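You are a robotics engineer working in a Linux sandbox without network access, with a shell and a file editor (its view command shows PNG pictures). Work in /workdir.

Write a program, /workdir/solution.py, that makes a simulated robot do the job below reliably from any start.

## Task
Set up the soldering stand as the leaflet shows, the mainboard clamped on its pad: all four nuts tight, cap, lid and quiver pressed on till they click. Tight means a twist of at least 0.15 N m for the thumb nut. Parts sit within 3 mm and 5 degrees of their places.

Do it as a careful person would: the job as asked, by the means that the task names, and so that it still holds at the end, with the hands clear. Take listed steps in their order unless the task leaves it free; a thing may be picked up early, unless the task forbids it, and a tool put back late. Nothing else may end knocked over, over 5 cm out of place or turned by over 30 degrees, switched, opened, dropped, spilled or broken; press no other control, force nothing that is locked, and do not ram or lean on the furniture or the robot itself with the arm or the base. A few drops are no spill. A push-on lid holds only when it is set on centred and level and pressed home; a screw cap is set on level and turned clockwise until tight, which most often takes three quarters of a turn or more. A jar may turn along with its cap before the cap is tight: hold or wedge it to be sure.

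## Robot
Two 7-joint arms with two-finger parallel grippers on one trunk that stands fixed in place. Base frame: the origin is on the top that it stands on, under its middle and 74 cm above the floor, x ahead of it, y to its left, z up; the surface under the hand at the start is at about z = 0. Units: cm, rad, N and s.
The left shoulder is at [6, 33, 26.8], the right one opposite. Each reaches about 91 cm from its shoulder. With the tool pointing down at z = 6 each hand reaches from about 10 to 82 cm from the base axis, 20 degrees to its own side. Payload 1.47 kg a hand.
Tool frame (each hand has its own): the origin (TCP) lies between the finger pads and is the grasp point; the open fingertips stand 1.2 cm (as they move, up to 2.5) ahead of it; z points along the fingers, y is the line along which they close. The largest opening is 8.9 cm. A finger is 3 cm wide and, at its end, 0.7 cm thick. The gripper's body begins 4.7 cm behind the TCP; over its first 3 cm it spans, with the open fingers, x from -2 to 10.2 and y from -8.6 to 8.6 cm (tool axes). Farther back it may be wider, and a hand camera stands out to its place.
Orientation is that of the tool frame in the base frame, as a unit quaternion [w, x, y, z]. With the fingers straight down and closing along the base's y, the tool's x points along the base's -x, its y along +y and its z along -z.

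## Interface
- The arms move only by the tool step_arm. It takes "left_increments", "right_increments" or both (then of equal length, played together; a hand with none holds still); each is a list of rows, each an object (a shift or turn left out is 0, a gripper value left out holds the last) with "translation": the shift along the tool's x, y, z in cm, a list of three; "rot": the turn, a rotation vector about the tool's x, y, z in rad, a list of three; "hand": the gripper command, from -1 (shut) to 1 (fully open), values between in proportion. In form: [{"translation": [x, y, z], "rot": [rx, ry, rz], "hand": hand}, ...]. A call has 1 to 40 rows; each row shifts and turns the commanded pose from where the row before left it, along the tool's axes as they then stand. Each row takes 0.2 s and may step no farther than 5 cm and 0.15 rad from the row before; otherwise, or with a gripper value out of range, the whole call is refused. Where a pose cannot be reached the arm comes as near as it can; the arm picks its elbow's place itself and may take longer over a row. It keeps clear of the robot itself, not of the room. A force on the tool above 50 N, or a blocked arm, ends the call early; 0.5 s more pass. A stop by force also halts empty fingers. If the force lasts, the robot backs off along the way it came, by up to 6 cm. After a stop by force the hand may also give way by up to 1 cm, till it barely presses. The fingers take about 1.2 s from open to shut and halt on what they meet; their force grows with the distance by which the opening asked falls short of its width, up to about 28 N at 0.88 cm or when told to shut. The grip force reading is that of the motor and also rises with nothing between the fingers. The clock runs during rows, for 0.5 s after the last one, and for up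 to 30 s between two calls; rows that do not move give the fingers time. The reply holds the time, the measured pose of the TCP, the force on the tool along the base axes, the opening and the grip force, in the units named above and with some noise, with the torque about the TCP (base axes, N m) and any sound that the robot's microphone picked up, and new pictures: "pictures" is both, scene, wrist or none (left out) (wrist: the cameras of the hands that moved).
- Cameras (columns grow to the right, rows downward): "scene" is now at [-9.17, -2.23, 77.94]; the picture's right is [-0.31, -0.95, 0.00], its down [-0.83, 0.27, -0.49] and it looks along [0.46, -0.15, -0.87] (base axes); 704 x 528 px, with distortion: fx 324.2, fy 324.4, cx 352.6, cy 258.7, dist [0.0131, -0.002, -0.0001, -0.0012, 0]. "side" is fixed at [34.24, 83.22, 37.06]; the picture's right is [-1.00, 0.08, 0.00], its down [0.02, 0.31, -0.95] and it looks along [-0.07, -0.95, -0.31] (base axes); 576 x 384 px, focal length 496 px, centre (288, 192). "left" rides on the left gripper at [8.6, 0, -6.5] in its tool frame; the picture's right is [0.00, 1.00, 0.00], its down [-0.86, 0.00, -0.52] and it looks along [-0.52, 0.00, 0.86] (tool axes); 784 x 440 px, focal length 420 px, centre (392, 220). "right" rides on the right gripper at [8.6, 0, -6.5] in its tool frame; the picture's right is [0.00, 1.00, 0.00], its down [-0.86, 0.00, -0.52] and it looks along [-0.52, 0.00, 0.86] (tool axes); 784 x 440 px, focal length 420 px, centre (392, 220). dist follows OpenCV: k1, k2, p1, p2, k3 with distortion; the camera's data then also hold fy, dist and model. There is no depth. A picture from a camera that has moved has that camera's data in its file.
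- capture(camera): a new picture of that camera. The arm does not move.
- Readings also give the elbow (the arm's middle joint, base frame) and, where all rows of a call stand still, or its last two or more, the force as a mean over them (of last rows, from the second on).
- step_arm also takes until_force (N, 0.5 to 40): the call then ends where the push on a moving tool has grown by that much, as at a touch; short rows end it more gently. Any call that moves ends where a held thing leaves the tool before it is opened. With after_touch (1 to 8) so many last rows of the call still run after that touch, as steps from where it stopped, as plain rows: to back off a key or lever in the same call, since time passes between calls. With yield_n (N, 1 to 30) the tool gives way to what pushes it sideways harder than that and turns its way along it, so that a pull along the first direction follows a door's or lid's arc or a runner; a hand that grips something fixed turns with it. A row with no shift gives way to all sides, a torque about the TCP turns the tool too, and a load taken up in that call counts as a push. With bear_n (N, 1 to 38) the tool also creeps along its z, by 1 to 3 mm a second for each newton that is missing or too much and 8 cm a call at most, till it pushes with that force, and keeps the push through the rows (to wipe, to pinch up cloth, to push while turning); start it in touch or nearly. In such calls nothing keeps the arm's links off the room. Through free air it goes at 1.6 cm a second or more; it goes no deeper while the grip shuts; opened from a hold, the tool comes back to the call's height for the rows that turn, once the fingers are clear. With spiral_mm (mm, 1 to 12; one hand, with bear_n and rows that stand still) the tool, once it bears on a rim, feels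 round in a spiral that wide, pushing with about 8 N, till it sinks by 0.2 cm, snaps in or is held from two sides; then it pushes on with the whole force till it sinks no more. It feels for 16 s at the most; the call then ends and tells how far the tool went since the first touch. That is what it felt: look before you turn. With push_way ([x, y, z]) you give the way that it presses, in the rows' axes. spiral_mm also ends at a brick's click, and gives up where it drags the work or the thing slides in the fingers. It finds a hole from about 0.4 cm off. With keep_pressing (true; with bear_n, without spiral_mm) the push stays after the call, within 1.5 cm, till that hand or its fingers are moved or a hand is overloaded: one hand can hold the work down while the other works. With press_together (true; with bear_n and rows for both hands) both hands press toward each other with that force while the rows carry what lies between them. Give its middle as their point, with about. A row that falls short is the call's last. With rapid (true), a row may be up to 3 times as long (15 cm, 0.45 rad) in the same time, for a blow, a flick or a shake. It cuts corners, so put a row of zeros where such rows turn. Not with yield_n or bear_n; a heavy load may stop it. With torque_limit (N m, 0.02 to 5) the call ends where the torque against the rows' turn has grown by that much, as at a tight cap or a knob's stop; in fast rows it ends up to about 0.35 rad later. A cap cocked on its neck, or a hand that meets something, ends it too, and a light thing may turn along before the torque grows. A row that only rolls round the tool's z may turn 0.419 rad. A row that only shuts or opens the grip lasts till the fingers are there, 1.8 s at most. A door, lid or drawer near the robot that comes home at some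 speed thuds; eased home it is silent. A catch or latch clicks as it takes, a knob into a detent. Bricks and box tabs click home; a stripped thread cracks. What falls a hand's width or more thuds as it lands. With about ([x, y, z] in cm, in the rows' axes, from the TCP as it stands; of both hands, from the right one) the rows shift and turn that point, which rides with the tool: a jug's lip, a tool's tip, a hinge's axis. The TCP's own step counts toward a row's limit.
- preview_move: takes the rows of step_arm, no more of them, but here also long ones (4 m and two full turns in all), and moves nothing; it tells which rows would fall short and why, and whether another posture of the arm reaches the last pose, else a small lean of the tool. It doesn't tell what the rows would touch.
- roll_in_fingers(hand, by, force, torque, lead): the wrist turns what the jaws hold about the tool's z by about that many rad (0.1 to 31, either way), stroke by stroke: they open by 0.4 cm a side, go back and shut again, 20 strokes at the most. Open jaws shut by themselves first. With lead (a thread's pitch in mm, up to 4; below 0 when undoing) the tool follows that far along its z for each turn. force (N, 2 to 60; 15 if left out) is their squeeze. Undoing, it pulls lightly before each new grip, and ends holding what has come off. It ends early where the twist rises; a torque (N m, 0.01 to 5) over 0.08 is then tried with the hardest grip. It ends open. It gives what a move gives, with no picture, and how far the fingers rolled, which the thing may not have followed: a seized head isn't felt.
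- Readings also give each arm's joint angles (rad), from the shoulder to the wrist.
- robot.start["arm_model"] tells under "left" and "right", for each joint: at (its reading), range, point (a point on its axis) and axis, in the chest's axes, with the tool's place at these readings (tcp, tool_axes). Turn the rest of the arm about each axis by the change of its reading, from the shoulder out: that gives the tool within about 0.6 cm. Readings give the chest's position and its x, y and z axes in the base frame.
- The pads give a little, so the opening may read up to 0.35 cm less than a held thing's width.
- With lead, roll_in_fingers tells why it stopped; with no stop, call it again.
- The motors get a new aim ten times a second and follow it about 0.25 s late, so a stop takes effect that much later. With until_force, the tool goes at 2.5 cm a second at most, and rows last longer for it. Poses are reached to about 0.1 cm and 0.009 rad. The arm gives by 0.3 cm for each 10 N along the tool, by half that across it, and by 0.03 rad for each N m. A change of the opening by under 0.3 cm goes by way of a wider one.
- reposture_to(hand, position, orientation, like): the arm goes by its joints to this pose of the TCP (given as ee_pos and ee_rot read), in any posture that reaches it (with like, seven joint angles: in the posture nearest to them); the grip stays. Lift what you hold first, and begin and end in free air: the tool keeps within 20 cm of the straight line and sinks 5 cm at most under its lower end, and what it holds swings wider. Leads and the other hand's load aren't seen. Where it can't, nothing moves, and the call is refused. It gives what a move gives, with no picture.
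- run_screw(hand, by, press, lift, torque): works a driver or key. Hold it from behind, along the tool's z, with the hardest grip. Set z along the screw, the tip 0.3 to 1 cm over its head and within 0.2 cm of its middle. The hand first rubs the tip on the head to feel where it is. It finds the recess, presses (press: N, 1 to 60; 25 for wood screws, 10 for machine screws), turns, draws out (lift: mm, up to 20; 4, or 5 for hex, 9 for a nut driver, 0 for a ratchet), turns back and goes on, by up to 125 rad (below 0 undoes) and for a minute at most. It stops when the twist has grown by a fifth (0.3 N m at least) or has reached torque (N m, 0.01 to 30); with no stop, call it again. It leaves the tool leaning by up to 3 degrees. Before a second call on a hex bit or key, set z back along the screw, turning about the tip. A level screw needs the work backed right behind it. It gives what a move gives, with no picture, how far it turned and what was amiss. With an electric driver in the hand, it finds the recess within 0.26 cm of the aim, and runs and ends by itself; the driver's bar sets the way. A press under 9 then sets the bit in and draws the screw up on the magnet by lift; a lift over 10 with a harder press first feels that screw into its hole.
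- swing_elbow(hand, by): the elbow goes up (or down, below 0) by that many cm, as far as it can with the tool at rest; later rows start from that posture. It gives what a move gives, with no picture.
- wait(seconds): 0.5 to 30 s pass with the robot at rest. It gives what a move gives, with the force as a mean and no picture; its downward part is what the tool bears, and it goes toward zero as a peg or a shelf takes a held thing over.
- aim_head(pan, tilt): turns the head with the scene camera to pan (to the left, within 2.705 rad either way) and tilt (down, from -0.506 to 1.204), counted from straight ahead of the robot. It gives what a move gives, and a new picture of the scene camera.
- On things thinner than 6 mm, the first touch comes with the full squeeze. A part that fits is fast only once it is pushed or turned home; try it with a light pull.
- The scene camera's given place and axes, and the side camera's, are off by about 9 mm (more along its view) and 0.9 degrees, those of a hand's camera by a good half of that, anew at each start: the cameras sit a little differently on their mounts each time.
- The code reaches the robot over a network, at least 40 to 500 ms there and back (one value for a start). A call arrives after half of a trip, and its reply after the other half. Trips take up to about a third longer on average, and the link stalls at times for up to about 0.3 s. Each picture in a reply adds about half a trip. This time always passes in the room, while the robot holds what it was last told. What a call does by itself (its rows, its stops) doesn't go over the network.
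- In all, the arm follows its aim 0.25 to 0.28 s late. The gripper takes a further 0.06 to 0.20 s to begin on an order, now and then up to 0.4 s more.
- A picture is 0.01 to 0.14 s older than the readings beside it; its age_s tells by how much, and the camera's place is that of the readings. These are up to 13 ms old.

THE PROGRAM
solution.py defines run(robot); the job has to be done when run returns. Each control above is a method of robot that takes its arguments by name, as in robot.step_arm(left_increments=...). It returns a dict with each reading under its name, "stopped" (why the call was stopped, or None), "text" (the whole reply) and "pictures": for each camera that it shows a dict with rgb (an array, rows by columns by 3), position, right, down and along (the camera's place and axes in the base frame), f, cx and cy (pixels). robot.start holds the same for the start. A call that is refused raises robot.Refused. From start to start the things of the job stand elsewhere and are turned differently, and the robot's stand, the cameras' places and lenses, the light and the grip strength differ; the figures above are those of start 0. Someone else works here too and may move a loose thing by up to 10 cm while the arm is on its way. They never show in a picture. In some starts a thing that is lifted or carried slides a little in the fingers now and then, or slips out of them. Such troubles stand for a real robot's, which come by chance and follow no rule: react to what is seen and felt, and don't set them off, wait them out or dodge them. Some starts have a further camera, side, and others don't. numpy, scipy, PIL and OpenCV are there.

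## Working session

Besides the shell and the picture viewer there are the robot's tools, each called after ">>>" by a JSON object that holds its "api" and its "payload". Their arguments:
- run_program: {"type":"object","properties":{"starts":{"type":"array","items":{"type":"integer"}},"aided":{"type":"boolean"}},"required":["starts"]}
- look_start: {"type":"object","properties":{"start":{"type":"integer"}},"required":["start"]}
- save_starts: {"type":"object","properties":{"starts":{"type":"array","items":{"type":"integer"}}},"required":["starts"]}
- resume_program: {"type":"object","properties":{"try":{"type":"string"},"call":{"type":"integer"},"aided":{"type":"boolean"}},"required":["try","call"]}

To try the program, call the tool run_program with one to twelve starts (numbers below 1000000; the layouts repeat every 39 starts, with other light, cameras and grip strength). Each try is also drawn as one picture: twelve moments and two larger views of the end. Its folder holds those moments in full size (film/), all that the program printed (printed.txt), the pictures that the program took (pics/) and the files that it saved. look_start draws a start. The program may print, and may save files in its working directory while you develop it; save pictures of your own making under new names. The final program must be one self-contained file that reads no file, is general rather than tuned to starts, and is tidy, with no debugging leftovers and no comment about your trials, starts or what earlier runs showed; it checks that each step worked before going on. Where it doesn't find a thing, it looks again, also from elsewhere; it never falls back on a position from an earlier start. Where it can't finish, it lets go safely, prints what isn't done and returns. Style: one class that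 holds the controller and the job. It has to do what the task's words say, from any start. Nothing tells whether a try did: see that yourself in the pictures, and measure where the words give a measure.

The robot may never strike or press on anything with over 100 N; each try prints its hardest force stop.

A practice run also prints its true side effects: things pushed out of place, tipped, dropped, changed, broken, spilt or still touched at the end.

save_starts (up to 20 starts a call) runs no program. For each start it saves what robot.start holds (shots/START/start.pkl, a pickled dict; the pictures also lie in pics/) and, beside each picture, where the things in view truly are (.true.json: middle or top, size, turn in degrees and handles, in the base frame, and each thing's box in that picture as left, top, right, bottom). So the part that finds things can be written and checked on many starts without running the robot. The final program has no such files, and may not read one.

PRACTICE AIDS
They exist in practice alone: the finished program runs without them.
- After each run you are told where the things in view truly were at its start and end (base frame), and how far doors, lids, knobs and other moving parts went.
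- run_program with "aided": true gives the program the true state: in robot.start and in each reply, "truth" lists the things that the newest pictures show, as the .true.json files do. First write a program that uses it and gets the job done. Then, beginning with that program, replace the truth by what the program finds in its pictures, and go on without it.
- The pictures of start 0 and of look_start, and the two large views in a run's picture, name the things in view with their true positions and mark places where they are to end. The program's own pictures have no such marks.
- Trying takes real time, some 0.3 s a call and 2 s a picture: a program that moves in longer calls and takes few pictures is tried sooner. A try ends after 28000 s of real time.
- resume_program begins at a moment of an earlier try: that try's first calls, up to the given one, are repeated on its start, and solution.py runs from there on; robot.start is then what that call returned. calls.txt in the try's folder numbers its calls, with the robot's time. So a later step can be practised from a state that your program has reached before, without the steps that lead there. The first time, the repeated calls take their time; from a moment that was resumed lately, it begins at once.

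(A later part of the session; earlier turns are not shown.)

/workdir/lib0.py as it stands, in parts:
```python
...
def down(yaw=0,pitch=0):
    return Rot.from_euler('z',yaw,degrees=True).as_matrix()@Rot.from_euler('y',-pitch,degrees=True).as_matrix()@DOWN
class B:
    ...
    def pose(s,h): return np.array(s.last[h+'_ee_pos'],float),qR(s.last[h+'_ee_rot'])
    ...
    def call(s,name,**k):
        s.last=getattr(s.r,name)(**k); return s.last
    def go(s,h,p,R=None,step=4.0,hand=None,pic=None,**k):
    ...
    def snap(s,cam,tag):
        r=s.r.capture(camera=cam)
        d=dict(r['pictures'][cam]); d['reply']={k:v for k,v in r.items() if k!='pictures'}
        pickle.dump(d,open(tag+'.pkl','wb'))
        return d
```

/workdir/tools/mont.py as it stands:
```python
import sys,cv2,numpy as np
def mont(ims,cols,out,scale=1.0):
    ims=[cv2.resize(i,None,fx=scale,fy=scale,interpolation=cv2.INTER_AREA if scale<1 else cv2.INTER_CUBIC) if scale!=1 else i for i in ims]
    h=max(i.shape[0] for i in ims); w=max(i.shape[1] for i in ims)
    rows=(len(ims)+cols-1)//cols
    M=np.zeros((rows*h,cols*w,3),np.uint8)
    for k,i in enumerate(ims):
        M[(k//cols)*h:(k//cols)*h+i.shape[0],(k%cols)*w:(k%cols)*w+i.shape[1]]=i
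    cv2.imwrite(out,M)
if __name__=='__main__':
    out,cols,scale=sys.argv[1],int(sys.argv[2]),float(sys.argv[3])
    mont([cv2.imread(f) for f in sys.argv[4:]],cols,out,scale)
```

>>> {"api": "run_program", "payload": {"starts": [0], "aided": true}}

```text
start 0: the program ran to its end; ended at 24 s after 21 calls; force stops 0; side effects: none; picture: runs/004_start0/film.png
truly, at the start (base frame, cm): soldering stand base middle [33.3, -17.0, 2.4], turned -90.0 degrees; small heat pad middle [24.7, 29.1, 0.5], turned 136.0 degrees; customer mainboard middle [27.6, 5.7, 1.5], turned -90.0 degrees; black spacer middle [10.5, -9.6, 0.5], turned -41.0 degrees; black spacer middle [15.9, 6.8, 0.5], turned 5.0 degrees; black spacer middle [36.2, 21.5, 0.5], turned 85.0 degrees; black spacer middle [30.5, 14.3, 1.0], turned -20.0 degrees; clamp bar middle [44.2, 10.5, 1.6], turned 0.0 degrees; clamp bar middle [48.8, 10.5, 1.6], turned 0.0 degrees; large solder reel middle [45.3, -37.2, 1.9], turned -95.0 degrees; sealed rosin tin middle [26.2, -40.1, 1.4], turned 110.0 degrees; brass wool pot middle [17.2, -10.6, 1.4], turned -174.0 degrees; tip wiper middle [17.4, -27.2, 0.7], turned -122.0 degrees; cordless iron middle [36.7, -52.3, 2.1], turned -90.0 degrees; thumb nut middle [35.9, 29.1, 0.7], turned 8.0 degrees; thumb nut middle [34.8, 9.2, 1.2], turned 146.0 degrees
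truly, at the end (base frame, cm): soldering stand base middle [33.3, -17.0, 2.4], turned -90.0 degrees; small heat pad middle [24.7, 29.1, 0.5], turned 136.0 degrees; customer mainboard middle [27.6, 5.7, 1.5], turned -90.0 degrees; black spacer middle [10.5, -9.6, 0.5], turned -41.0 degrees; black spacer middle [15.9, 6.8, 0.5], turned 5.0 degrees; black spacer middle [36.2, 21.5, 0.5], turned 85.0 degrees; black spacer middle [30.5, 14.3, 1.0], turned -20.0 degrees; clamp bar middle [44.2, 10.5, 1.6], turned 0.0 degrees; clamp bar middle [48.8, 10.5, 1.6], turned 0.0 degrees; large solder reel middle [45.3, -37.2, 1.9], turned -95.0 degrees; sealed rosin tin middle [26.2, -40.1, 1.4], turned 110.0 degrees; brass wool pot middle [17.2, -10.6, 1.4], turned -174.0 degrees; tip wiper middle [17.4, -27.2, 0.7], turned -122.0 degrees; cordless iron middle [36.7, -52.3, 2.1], turned -90.0 degrees; thumb nut middle [35.9, 29.1, 0.7], turned 8.0 degrees; thumb nut middle [34.8, 9.2, 1.2], turned 146.0 degrees
48, 0.346, 0.234, 1.99, -0.857, 0.583, -1.71] F [-0.8, 0.5, -0.6]
left go [ 52 -17  14] got [ 52.07 -16.93  13.9 ] stopped None q [0.71, 0.63, 0.276, 1.552, -0.82, 0.822, -1.698] F [0.1, -0.4, 0.0]
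left go [ 52 -29  14] got [ 51.85 -28.89  14.24] stopped None q [0.937, 1.061, 0.269, 0.81, -0.78, 1.114, -1.805] F [0.6, 0.1, 0.5]
{'stopped': None, 'text': 'taken', 'taken': '', 'truth': [{'name': 'soldering stand base', 'centre': [33.3, -17.0, 2.4], 'size': [29.0, 14.0, 4.8], 'yaw': -90.0, 'tilt': 0, 'foot_top_z': [0.0, 4.8]}, {'name': 'small heat pad', 'centre': [24.7, 29.1, 0.5], 'size': [8.4, 5.8, 1.0], 'yaw': 136.0, 'tilt': 0, 'foot_top_z': [0.0, 1.0]}, {'name': 'customer mainboard', 'centre': [27.6, 5.7, 1.5], 'size': [6.3, 4.5, 0.4], 'yaw': -90.0, 'tilt': 0, 'foot_top_z': [1.3, 1.7]}, {'name': 'black spacer', 'centre': [10.5, -9.6, 0.5], 'size': [1.4, 1.4, 1.1], 'yaw': -41.0, 'tilt': 0, 'foot_top_z': [0.0, 1.1]}, {'name': 'black spacer', 'centre': [15.9, 6.8, 0.5], 'size': [1.4, 1.4, 1.1], 'yaw': 5.0, 'tilt': 0, 'foot_top_z': [0.0, 1.1]}, {'name': 'black spacer', 'centre': [36.2, 21.5, 0.5], 'size': [1.4, 1.4, 1.1], 'yaw': 85.0, 'tilt': 0, 'foot_top_z': [0.0, 1.1]}, {'name': 'black spacer', 'centre': [30.5, 14.3, 1.0], 'size': [1.4, 1.4, 1.1], 'yaw': -20.0, 'tilt': 0, 'foot_top_z': [0.5, 1.6]}, {'name': 'clamp bar', 'centre': [44.2, 10.5, 1.6], 'size': [1.4, 10.0, 0.5], 'yaw': 0.0, 'tilt': 0, 'foot_top_z': [1.3, 1.8]}, {'name': 'clamp bar', 'centre': [48.8, 10.5, 1.6], 'size': [1.4, 10.0, 0.5], 'yaw': 0.0, 'tilt': 0, 'foot_top_z': [1.3, 1.8]}, {'name': 'large solder reel', 'centre': [45.3, -37.2, 1.9], 'size': [5.2, 4.9, 2.8], 'yaw': -95.0, 'tilt': 0, 'foot_top_z': [0.5, 3.3]}, {'name': 'sealed rosin tin', 'centre': [26.2, -40.1, 1.4], 'size': [3.8, 3.8, 1.7], 'yaw': 110.0, 'tilt': 0, 'foot_top_z': [0.5, 2.2]}, {'name': 'brass wool pot', 'centre': [17.2, -10.6, 1.4], 'size': [4.8, 4.8, 2.8], 'yaw': -174.0, 'tilt': 0, 'foot_top_z': [0.0, 2.8]}, {'name': 'tip wiper',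 'centre': [17.4, -27.2, 0.7], 'size': [4.4, 3.2, 1.4], 'yaw': -122.0, 'tilt': 0, 'foot_top_z': [0.0, 1.4]}, {'name': 'cordless iron', 'centre': [36.7, -52.3, 2.1], 'size': [1.6, 1.6, 17.2], 'yaw': -90.0, 'tilt': 90, 'foot_top_z': [1.2, 2.9]}, {'name': 'thumb nut', 'centre': [35.9, 29.1, 0.7], 'size': [2.2, 2.2, 1.3], 'yaw': 8.0, 'tilt': 0, 'foot_top_z': [0.0, 1.3]}, {'name': 'thumb nut', 'centre': [34.8, 9.2, 1.2], 'size': [2.2, 2.2, 1.3], 'yaw': 146.0, 'tilt': 0, 'foot_top_z': [0.5, 1.8]}]}
```

```bash
cd /workdir; ls runs/004_start0 runs/004_start0/*/; head -c 1800 runs/004_start0/printed.txt; echo; head -5 runs/004_start0/calls.txt | cut -c1-300; python3 - <<'E'
import pickle,cv2,glob,sys
sys.path.insert(0,'tools')
from mont import mont
import numpy as np
f=lambda i: cv2.cvtColor(pickle.load(open(glob.glob(f'runs/004_start0/**/leaf{i}.pkl',recursive=True)[0],'rb'))['rgb'],cv2.COLOR_RGB2BGR)[::-1,::-1]
mont([f(i) for i in (1,2,3,6,5,4)],2,'view/a.png')
E
```

```text
runs/004_start0:
calls.txt
film
film.png
leaf0.pkl
leaf1.pkl
leaf2.pkl
leaf3.pkl
leaf4.pkl
leaf5.pkl
leaf6.pkl
leaf7.pkl
leaf8.pkl
leaf9.pkl
pics
printed.txt
solution.py

runs/004_start0/film/:
00_0s.png
01_0s.png
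02_7s.png
03_7s.png
04_7s.png
05_13s.png
06_13s.png
07_20s.png
08_20s.png
09_20s.png
10_24s.png
11_24s.png

runs/004_start0/pics/:
000_left.json
000_left.png
000_right.json
000_right.png
000_scene.json
000_scene.png
000_side.json
000_side.png
003_left.json
003_left.png
006_left.json
006_left.png
008_left.json
008_left.png
010_left.json
010_left.png
013_left.json
013_left.png
015_left.json
015_left.png
017_left.json
017_left.png
020_left.json
020_left.png
022_left.json
022_left.png
024_left.json
024_left.png
['stopped', 'text', 't', 'left_ee_pos', 'left_ee_rot', 'left_wrist_force', 'left_wrist_torque', 'left_width', 'left_gripper_force', 'left_joint angles', 'left_elbow', 'right_ee_pos', 'right_ee_rot', 'right_wrist_force', 'right_wrist_torque', 'right_width', 'right_gripper_force', 'right_joint angles', 'right_elbow', 'chest position', 'chest axes', 'head pan, tilt', 'truth', 'pictures', 'arm_model']
['Refused', 'start']
right go [ 40 -55  30] got [ 40.03 -55.01  29.98] stopped None q [-1.302, -0.319, 0.632, 2.091, 0.194, 1.314, 2.396] F [-0.7, 0.4, 0.8]
t: 2.1
left_ee_pos: [46.27, 0.54, 25.58]
left_ee_rot: [0.0, 0.0, 1.0, 0.0]
left_wrist_force: [0.0, 0.1, -0.9]
left_wrist_torque: [0.01, 0.0, 0.0]
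left_width: 8.88
left_gripper_force: 0.0
left_joint angles: [0.384, 0.148, 0.316, 1.789, -0.049, 1.211, -2.428]
left_elbow: [14.08, 28.01, 55.06]
right_ee_pos: [40.03, -55.01, 29.98]
right_ee_rot: [0.0, 0.0, 1.0, 0.0]
right_wrist_force: [-0.7, 0.4, 0.8]
right_wrist_torque: [0.0, -0.02, 0.01]
right_width: 8.89
right_gripper_force: 0.1
right_joint angles: [-1.302, -0.319, 0.632, 2.091, 0.194, 1.314, 2.396]
right_elbow: [7.22, -27.05, 55.94]
right joints allow a turn about the tool's z of: [1.396, -5.585]
chest position: [0.0, -0.0, 26.8]
chest axes: [[1.0, 0.0, 0.0], [0.0, 1.0, 0.0], [0.0, 0.0, 1.0]]
head pan, tilt: [-0.316, 1.063]
left go [ 46 -17  30] got [ 45.96 -16.98  29.83] stopped None q [0.74, 0.361, 0.365, 1.52, -0.663, 1.098, -1.815] F [0.3, 0.0, 0.0]
left go [59 -5 31] got [58.98 -5.18 30.93] stopped None q [0.468, 0.319, 0.3, 1.566, -0.546, 0.937, -2.154] F [0.1, -0.3, -0.1]
left go [ 59 -17  31] got [ 59.26 -16.89  31.27] stopped None q [0.707, 0.696, 0.295, 0.983, -0.646, 1.201, -2.086] F [-0.6, 0.4, 0.3]
left go [ 59 -29  31] got [ 59.18 -20.99  31.04] stopped None q
1 2.1 s step_arm
2 4.6 s step_arm
3 4.8 s capture
4 7.5 s step_arm
5 7.7 s capture
```

View /workdir/view/a.png

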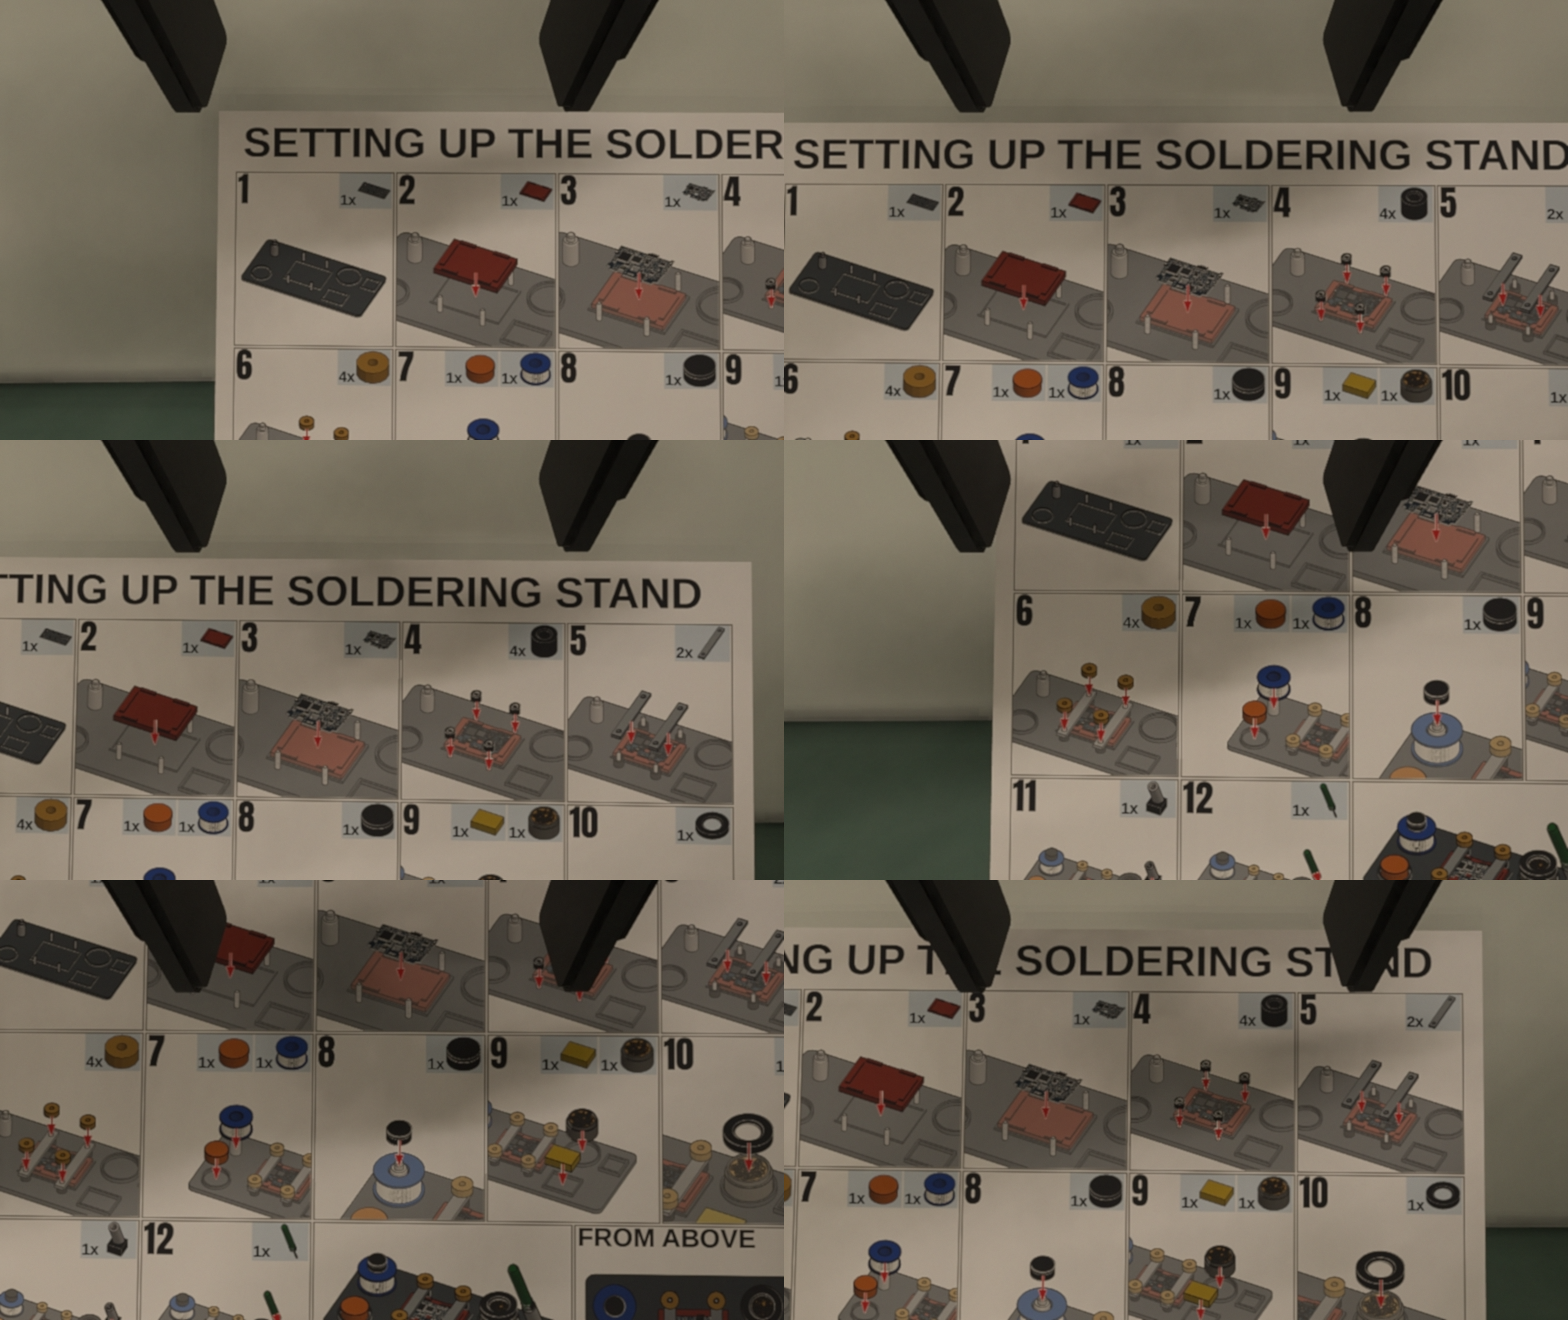

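```bash
cd /workdir; python3 - <<'E'
import pickle,cv2,glob,sys
sys.path.insert(0,'tools')
from mont import mont
import numpy as np
f=lambda i: cv2.convertScaleAbs(cv2.cvtColor(pickle.load(open(glob.glob(f'runs/004_start0/**/leaf{i}.pkl',recursive=True)[0],'rb'))['rgb'],cv2.COLOR_RGB2BGR)[::-1,::-1],alpha=1.6)
mont([f(8)[150:400],f(9)[150:400]],1,'view/a.png',2)
E
```

```text
(no output)
```

View /workdir/view/a.png

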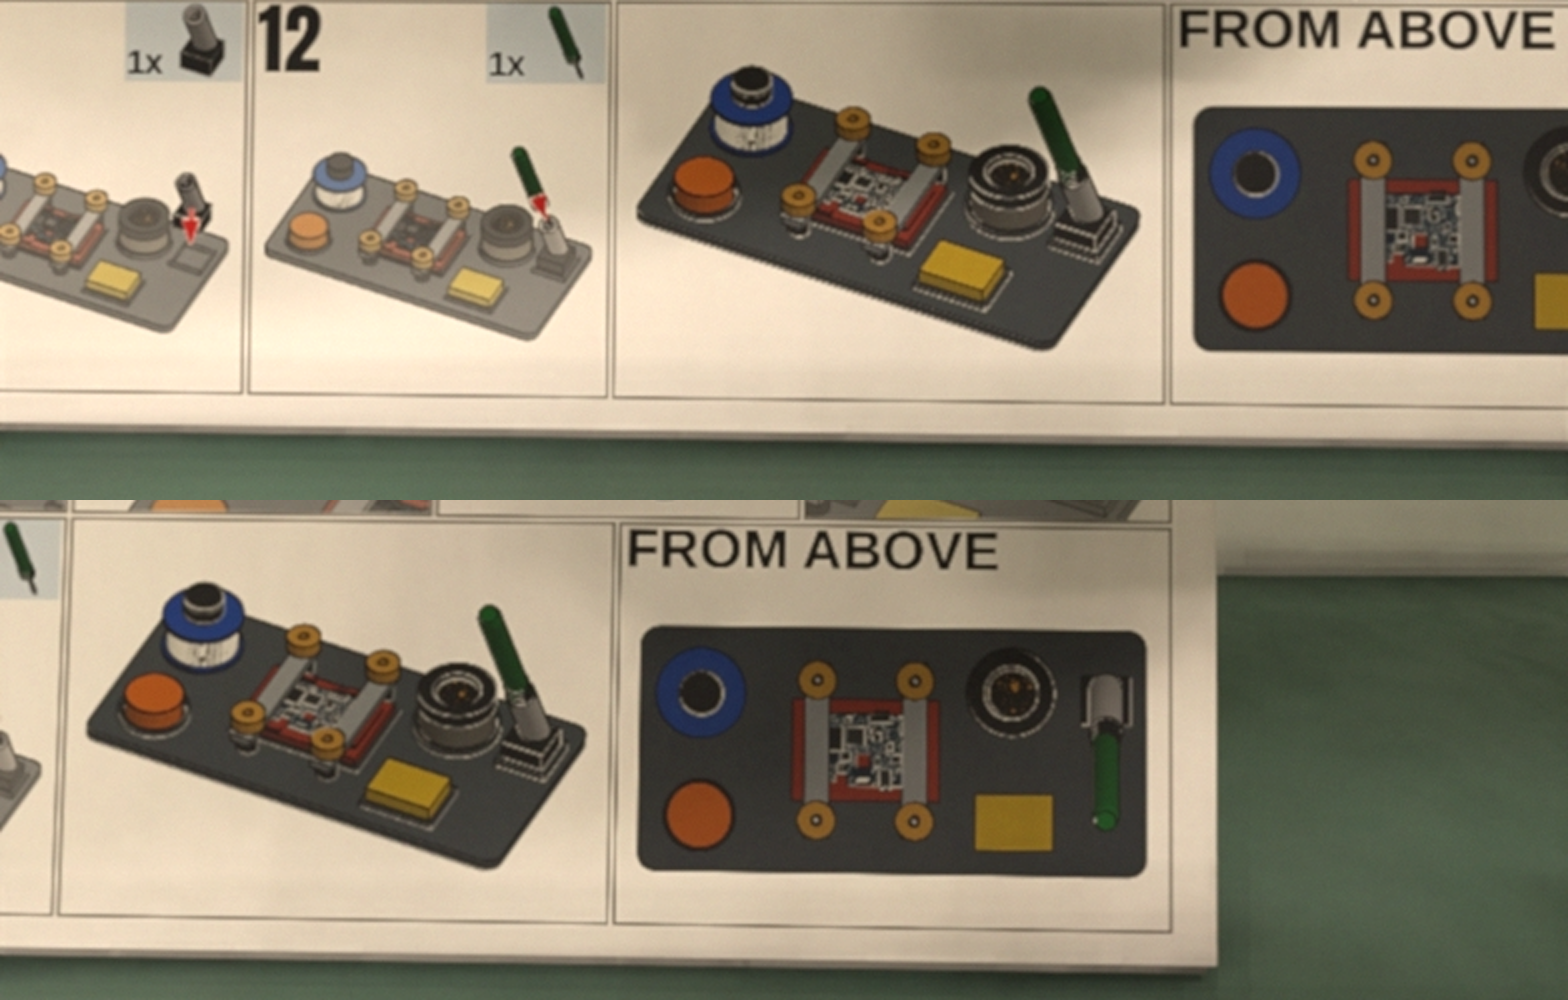

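```bash
cd /workdir; cat > tools/geo.py <<'E'
import pickle,numpy as np,cv2,json,glob,sys
from scipy.spatial.transform import Rotation as Rot
sys.path.insert(0,'/workdir/tools')
from mont import mont
def ray(c,u,v):
    x=(u-c['cx'])/c['f'];y=(v-c['cy'])/c.get('fy',c['f'])
    return np.array(c['position']),np.array(c['along'])+x*np.array(c['right'])+y*np.array(c['down'])
def onz(c,u,v,z):
    o,r=ray(c,u,v); return o+r*(z-o[2])/r[2]
def tri(*L):
    A=np.zeros((3,3));B=np.zeros(3)
    for o,r in L:
        r=r/np.linalg.norm(r);M=np.eye(3)-np.outer(r,r);A+=M;B+=M@o
    return np.linalg.solve(A,B)
def proj(c,P):
    d=np.asarray(P,float)-c['position']; z=d@c['along']
    return np.stack([c['cx']+c['f']*(d@c['right'])/z,c['cy']+c.get('fy',c['f'])*(d@c['down'])/z],-1)
def load(f): return pickle.load(open(f,'rb'))
def bgr(d,g=1.0): return cv2.convertScaleAbs(cv2.cvtColor(d['rgb'],cv2.COLOR_RGB2BGR),alpha=g)
def crop(d,P,r,size=300,g=1.0):
    uv=proj(d,P); z=(np.asarray(P)-d['position'])@d['along']; rp=r*d['f']/z
    s=size/(2*rp); M=np.array([[s,0,size/2-s*uv[0]],[0,s,size/2-s*uv[1]]])
    return cv2.warpAffine(bgr(d,g),M,(size,size),flags=cv2.INTER_CUBIC)
E
python3 - <<'E'
import sys; sys.path.insert(0,'tools')
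from geo import *
P=load('shots/1/start.pkl')['pictures']
for u,v in [(394,329),(548,269),(474,217),(304,339),(388,214)]: print(onz(P['scene'],u,v,0.7))
E
cat > ex1.py <<'E'
def run(robot):
    import io,contextlib
    b=B(robot)
    def view(h,tag,P,dist,yaw,pitch):
        R=down(yaw,pitch); cam=np.array(P)-dist*(R@np.array([-0.5162,0,0.8565]))
        p=cam-R@np.array([8.6,0,-6.5])
        b.go(h,p,R); b.snap(h,tag)
    L={'pad':(27.6,42.9,.5),'nut':(27.9,31.5,1),'sp':(19.1,30.7,.5),'board':(27.6,20.7,1.5),'bar':(46.5,25.5,1.6)}
    for k,P in L.items():
        view('left',k+'_a',P,15,0,-31)
        view('left',k+'_b',P,15,0,10)
        b.go('left',b.pose('left')[0]+[0,0,6])
    view('left','base_a',(33.3,4,1),18,0,-31)
    view('left','base_b',(33.3,4,1),18,0,10)
    b.go('left',(35,35,25),down(0))
    view('right','base_c',(33.3,-2,1),26,0,-31)
    view('right','base_d',(33.3,-9,1),18,0,-31)
    view('right','base_e',(33.3,-9,1),18,0,10)
    view('right','base_f',(33.3,-2,1),18,0,20)
    b.go('right',b.pose('right')[0]+[0,0,8],down(0))
    L={'reel':(47.7,-13.4,2),'quiver':(46.5,-27.5,3),'wiper':(57.5,-31.8,1),'iron':(36.7,-37.3,2),'cap':(29.5,-43,1),'pot':(22.9,-22.7,2),'lid':(14.5,-7,1)}
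    for k,P in L.items():
        view('right',k+'_a',P,18 if k in('quiver','iron') else 16,0,-31)
        view('right',k+'_b',P,18 if k in('quiver','iron') else 16,0,0)
        b.go('right',b.pose('right')[0]+[0,0,7])
    print('\n'*2000)
E
cat lib0.py ex1.py > solution.py
```

```text
[11.93953936 -7.04502786  0.7       ]
[ 29.42171693 -43.5362495    0.7       ]
[ 42.94619471 -26.92489909   0.7       ]
[ 8.19350237 12.54544648  0.7       ]
[42.14910259 -4.71749147  0.7       ]
```

```bash
cd /workdir; sed -i 's/(46.5,-27.5,3)/(43.5,-27,3)/; s/(14.5,-7,1)/(12,-7,1)/; s/(29.5,-43,1)/(29.5,-43.5,1)/' ex1.py; sed -i "s/print('.n'\*2000)/print(' '*3000)/" ex1.py; cat lib0.py ex1.py > solution.py
```

```text
(no output)
```

>>> {"api": "run_program", "payload": {"starts": [1]}}

```text
start 1: the program ran to its end; ended at 82 s after 74 calls; force stops 0; side effects: none; picture: runs/005_start1/film.png
truly, at the start (base frame, cm): soldering stand base middle [33.3, -2.0, 2.4], turned -90.0 degrees; small heat pad middle [27.6, 42.9, 0.5], turned 148.0 degrees; customer mainboard middle [27.6, 20.7, 1.5], turned -90.0 degrees; black spacer middle [47.3, 2.3, 0.5], turned 14.0 degrees; black spacer middle [50.7, -1.2, 0.5], turned 64.0 degrees; black spacer middle [13.9, 7.4, 0.5], turned -171.0 degrees; black spacer middle [19.1, 30.7, 0.5], turned -11.0 degrees; clamp bar middle [44.2, 25.5, 1.6], turned 0.0 degrees; clamp bar middle [48.8, 25.5, 1.6], turned 0.0 degrees; large solder reel middle [47.7, -13.4, 1.4], turned -116.0 degrees; sealed rosin tin middle [12.2, -23.4, 0.9], turned -112.0 degrees; brass wool pot middle [22.9, -22.7, 1.9], turned -76.0 degrees; tip wiper middle [57.5, -31.8, 0.7], turned 56.0 degrees; cordless iron middle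 [36.7, -37.3, 2.1], turned -90.0 degrees; thumb nut middle [33.4, 19.6, 1.2], turned -60.0 degrees; thumb nut middle [27.9, 31.5, 1.2], turned 161.0 degrees
truly, at the end (base frame, cm): soldering stand base middle [33.3, -2.0, 2.4], turned -90.0 degrees; small heat pad middle [27.6, 42.9, 0.5], turned 148.0 degrees; customer mainboard middle [27.6, 20.7, 1.5], turned -90.0 degrees; black spacer middle [47.3, 2.3, 0.5], turned 14.0 degrees; black spacer middle [50.7, -1.2, 0.5], turned 64.0 degrees; black spacer middle [13.9, 7.4, 0.5], turned -171.0 degrees; black spacer middle [19.1, 30.7, 0.5], turned -11.0 degrees; clamp bar middle [44.2, 25.5, 1.6], turned 0.0 degrees; clamp bar middle [48.8, 25.5, 1.6], turned 0.0 degrees; large solder reel middle [47.7, -13.4, 1.4], turned -116.0 degrees; sealed rosin tin middle [12.2, -23.4, 0.9], turned -112.0 degrees; brass wool pot middle [22.9, -22.7, 1.9], turned -76.0 degrees; tip wiper middle [57.5, -31.8, 0.7], turned 56.0 degrees; cordless iron middle [36.7, -37.3, 2.1], turned -90.0 degrees; thumb nut middle [33.4, 19.6, 1.2], turned -60.0 degrees; thumb nut middle [27.9, 31.5, 1.2], turned 161.0 degrees
```

```bash
cd /workdir; python3 - <<'E'
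import sys; sys.path.insert(0,'tools')
from geo import *
f=lambda k: bgr(load(f'runs/005_start1/{k}.pkl'),1.5)
mont([f('base_'+k) for k in 'abcdef'],2,'view/a.png')
L={'pad':((27.6,42.9,.5),6),'nut':((27.9,31.5,1),2),'sp':((19.1,30.7,.5),2),'board':((27.6,20.7,1.5),5),'bar':((46.5,25.5,1.6),6),'reel':((47.7,-13.4,2),4),'quiver':((43.5,-27,3),5),'wiper':((57.5,-31.8,1),4),'iron':((36.7,-37.3,2),9),'cap':((29.5,-43.5,1),3),'pot':((22.9,-22.7,2),4),'lid':((12,-7,1),4)}
mont([crop(load(f'runs/005_start1/{k}_{v}.pkl'),P,r,260,1.4) for k,(P,r) in L.items() for v in 'ab'],6,'view/b.png')
E
```

```text
(no output)
```

View /workdir/view/a.png

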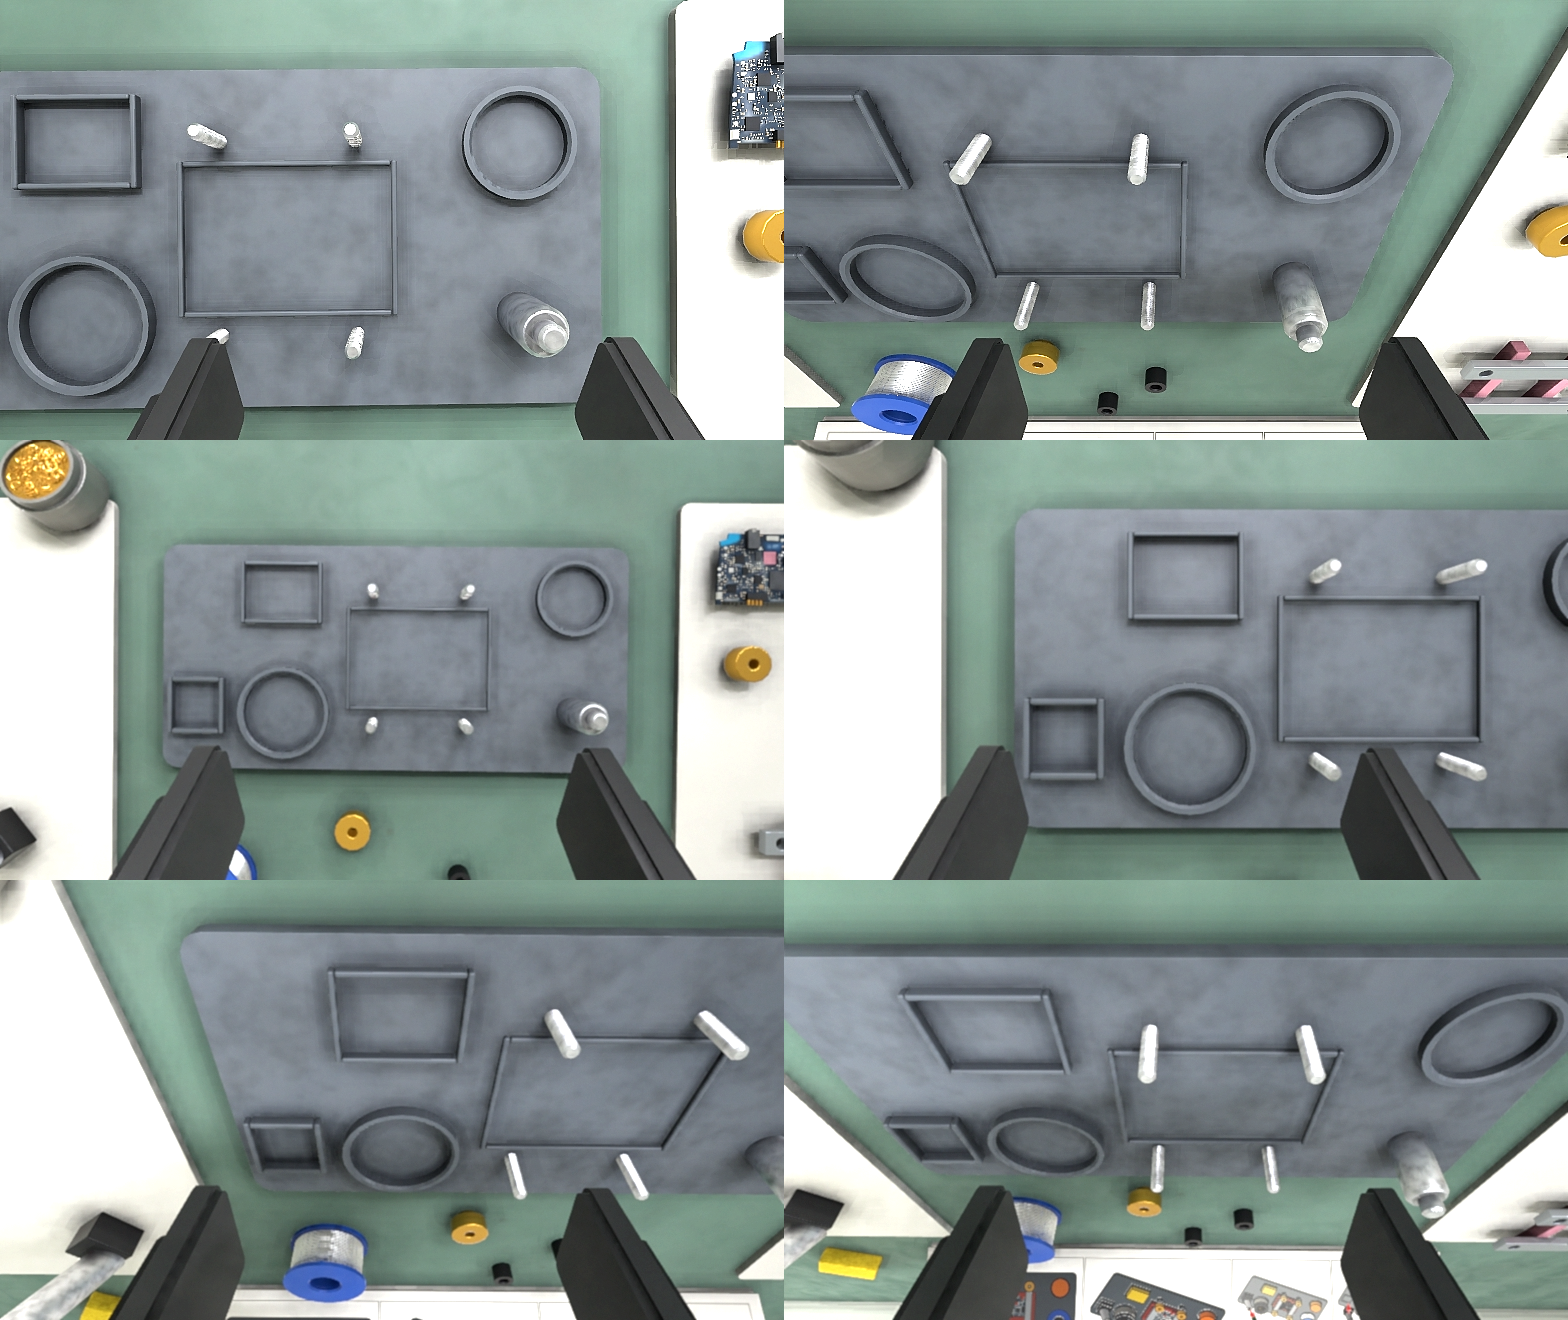

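View /workdir/view/b.png

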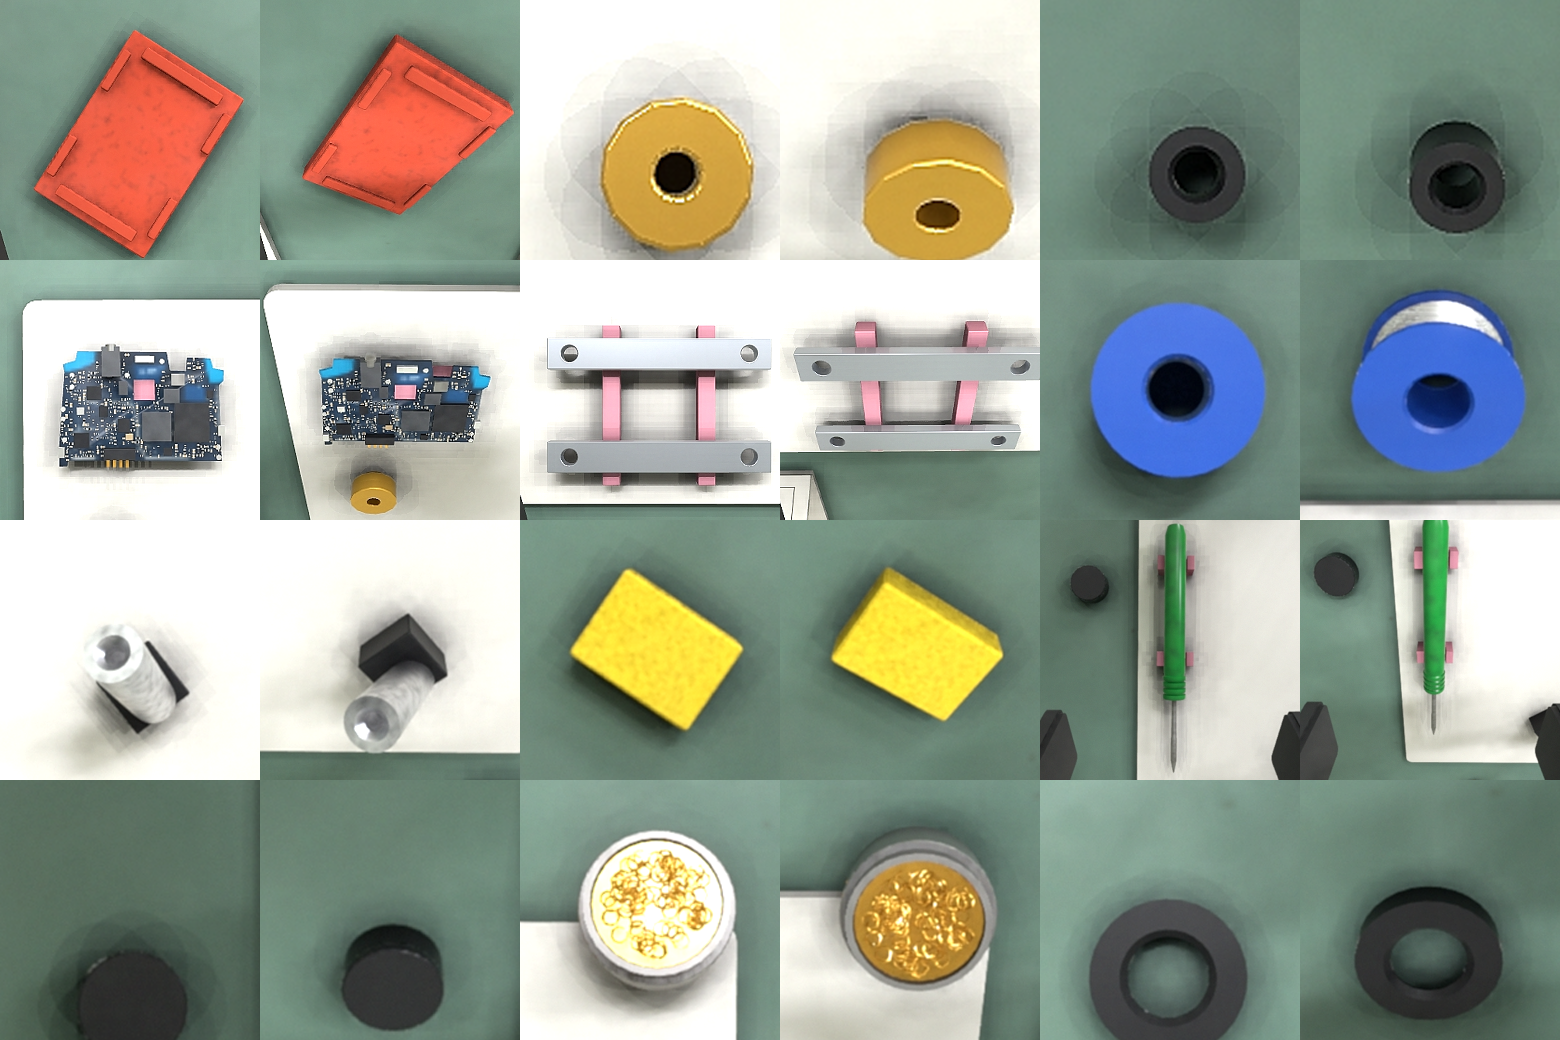

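```bash
cd /workdir
python3 - <<'E'
import sys; sys.path.insert(0,'tools')
from geo import *
for s in range(0,40,5):
    d=load(f'shots/{s}/start.pkl')
    o=[]
    for h in ('left','right'):
        c=d['pictures'][h]; q=d[h+'_ee_rot']; R=Rot.from_quat([*q[1:],q[0]]).as_matrix()
        o.append((np.round(R.T@(c['position']-d[h+'_ee_pos']),2),np.round(R.T@c['along'],4)))
    print(s,*o[0],*o[1])
E
cat > ex1.py <<'E'
def run(robot):
    b=B(robot)
    def view(h,tag,P,dist,yaw,pitch):
        R=down(yaw,pitch); cam=np.array(P)-dist*(R@np.array([-0.5162,0,0.8565]))
        p=cam-R@np.array([8.6,0,-6.5])
        b.go(h,p,R); r=b.last; b.snap(h,tag); pickle.dump({k:v for k,v in r.items() if k!='pictures'},open(tag+'_r.pkl','wb'))
    b.go('left',(35,45,25),down(0))
    i=0
    for P,d,yaw,pi in [((33.3,-2,1),25,0,-31),((33.3,-2,1),22,0,0),((33.3,-6,1),17,-45,0),((33.3,-2,1),22,-90,0),((33.3,6,1),17,-90,-15),((33.3,-8,1),17,-135,0),((33.3,-2,1),22,-180,0),((33.3,2,1),17,-180,-25),((33.3,-2,1),22,-230,0),((33.3,6,1),16,-270,0),((33.3,-9,1),16,-270,0)]:
        view('right',f'R{i}',P,d,yaw,pi); i+=1
    # parts with the right hand
    b.go('right',b.pose('right')[0]+[0,0,8],down(-180))
    L={'reel':(47.7,-13.4,2),'quiver':(43.5,-27,3),'iron':(36.7,-37.3,2),'cap':(30,-43.5,1),'pot':(22.9,-22.7,2)}
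    for k,P in L.items():
        ys=(-180,-90,0) if k in('reel',) else (0,-90,-180) if k in('quiver','cap') else (-180,-90,0)
        if k=='reel':
            b.go('right',b.pose('right')[0],down(-90)); ys=(-70,0)
        for j,y in enumerate(ys):
            view('right',f'{k}{j}',P,20 if k in('quiver','iron') else 17,y,8)
        b.go('right',b.pose('right')[0]+[0,0,6])
    b.go('right',(35,-45,25),down(0))
    i=0
    for P,d,yaw,pi in [((33.3,-2,1),25,0,-31),((33.3,-2,1),22,0,0),((33.3,-2,1),22,90,0),((33.3,2,1),17,180,0)]:
        view('left',f'L{i}',P,d,yaw,pi); i+=1
    b.go('left',b.pose('left')[0]+[0,0,6])
    L={'board':(27.6,20.7,1.5),'nut':(27.9,31.5,1),'pad':(27.6,42.9,.5),'bar':(46.5,25.5,1.6),'sp':(47.3,2.3,.5)}
    for n,(k,P) in enumerate(L.items()):
        ys=(180,100,20) if n%2==0 else (20,100,180)
        if k=='bar': ys=(20,90,135)
        if k=='sp': ys=(70,0)
        for j,y in enumerate(ys):
            view('left',f'{k}{j}',P,14 if k!='sp' else 17,y,12 if k!='sp' else 0)
        b.go('left',b.pose('left')[0]+[0,0,6])
    b.go('left',(35,30,20),down(0))
    for i,hd in enumerate([1,.5,0,-.5,-.7,-1]):
        r=b.call('step_arm',left_increments=[{'hand':hd}]); print(hd,r['left_width'],r['left_gripper_force'],r['t'])
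        b.snap('left',f'fing{i}'); b.snap('side',f'fside{i}')
    print(' '*3000)
E
cat lib0.py ex1.py > solution.py
```

```text
0 [ 8.51  0.02 -6.52] [-5.162e-01  3.000e-04  8.565e-01] [ 8.58  0.02 -6.53] [-5.167e-01  4.000e-04  8.562e-01]
5 [ 8.56  0.11 -6.53] [-5.166e-01 -8.000e-04  8.563e-01] [ 8.59  0.07 -6.54] [-0.5167 -0.0009  0.8562]
10 [ 8.71 -0.01 -6.55] [-0.5168  0.0016  0.8561] [ 8.67  0.05 -6.54] [-5.177e-01  1.000e-04  8.555e-01]
15 [ 8.79 -0.07 -6.51] [-5.166e-01  2.000e-04  8.562e-01] [ 8.67 -0.05 -6.55] [-5.165e-01 -3.000e-04  8.563e-01]
20 [ 8.76  0.08 -6.57] [-5.164e-01 -6.000e-04  8.564e-01] [ 8.68  0.02 -6.56] [-5.166e-01 -7.000e-04  8.563e-01]
25 [ 8.71  0.1  -6.52] [-0.5166  0.      0.8562] [ 8.67  0.02 -6.56] [-5.159e-01  8.000e-04  8.567e-01]
30 [ 8.74 -0.07 -6.54] [-0.516   0.0009  0.8566] [ 8.69 -0.04 -6.57] [-0.5162  0.0013  0.8564]
35 [ 8.71  0.15 -6.56] [-5.175e-01  3.000e-04  8.557e-01] [ 8.68  0.05 -6.57] [-5.176e-01  3.000e-04  8.556e-01]
```

>>> {"api": "run_program", "payload": {"starts": [1]}}

```text
start 1: the program ran to its end; ended at 154 s after 120 calls; force stops 0; side effects: pressed on wallx+ with the arm or base; picture: runs/006_start1/film.png
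truly, at the start (base frame, cm): soldering stand base middle [33.3, -2.0, 2.4], turned -90.0 degrees; small heat pad middle [27.6, 42.9, 0.5], turned 148.0 degrees; customer mainboard middle [27.6, 20.7, 1.5], turned -90.0 degrees; black spacer middle [47.3, 2.3, 0.5], turned 14.0 degrees; black spacer middle [50.7, -1.2, 0.5], turned 64.0 degrees; black spacer middle [13.9, 7.4, 0.5], turned -171.0 degrees; black spacer middle [19.1, 30.7, 0.5], turned -11.0 degrees; clamp bar middle [44.2, 25.5, 1.6], turned 0.0 degrees; clamp bar middle [48.8, 25.5, 1.6], turned 0.0 degrees; large solder reel middle [47.7, -13.4, 1.4], turned -116.0 degrees; sealed rosin tin middle [12.2, -23.4, 0.9], turned -112.0 degrees; brass wool pot middle [22.9, -22.7, 1.9], turned -76.0 degrees; tip wiper middle [57.5, -31.8, 0.7], turned 56.0 degrees; cordless iron middle [36.7, -37.3, 2.1], turned -90.0 degrees; thumb nut middle [33.4, 19.6, 1.2], turned -60.0 degrees; thumb nut middle [27.9, 31.5, 1.2], turned 161.0 degrees
truly, at the end (base frame, cm): soldering stand base middle [33.3, -2.0, 2.4], turned -90.0 degrees; small heat pad middle [27.6, 42.9, 0.5], turned 148.0 degrees; customer mainboard middle [27.6, 20.7, 1.5], turned -90.0 degrees; black spacer middle [47.3, 2.3, 0.5], turned 14.0 degrees; black spacer middle [50.7, -1.2, 0.5], turned 64.0 degrees; black spacer middle [13.9, 7.4, 0.5], turned -171.0 degrees; black spacer middle [19.1, 30.7, 0.5], turned -11.0 degrees; clamp bar middle [44.2, 25.5, 1.6], turned 0.0 degrees; clamp bar middle [48.8, 25.5, 1.6], turned 0.0 degrees; large solder reel middle [47.7, -13.4, 1.4], turned -116.0 degrees; sealed rosin tin middle [12.2, -23.4, 0.9], turned -112.0 degrees; brass wool pot middle [22.9, -22.7, 1.9], turned -76.0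 degrees; tip wiper middle [57.5, -31.8, 0.7], turned 56.0 degrees; cordless iron middle [36.7, -37.3, 2.1], turned -90.0 degrees; thumb nut middle [33.4, 19.6, 1.2], turned -60.0 degrees; thumb nut middle [27.9, 31.5, 1.2], turned 161.0 degrees
```

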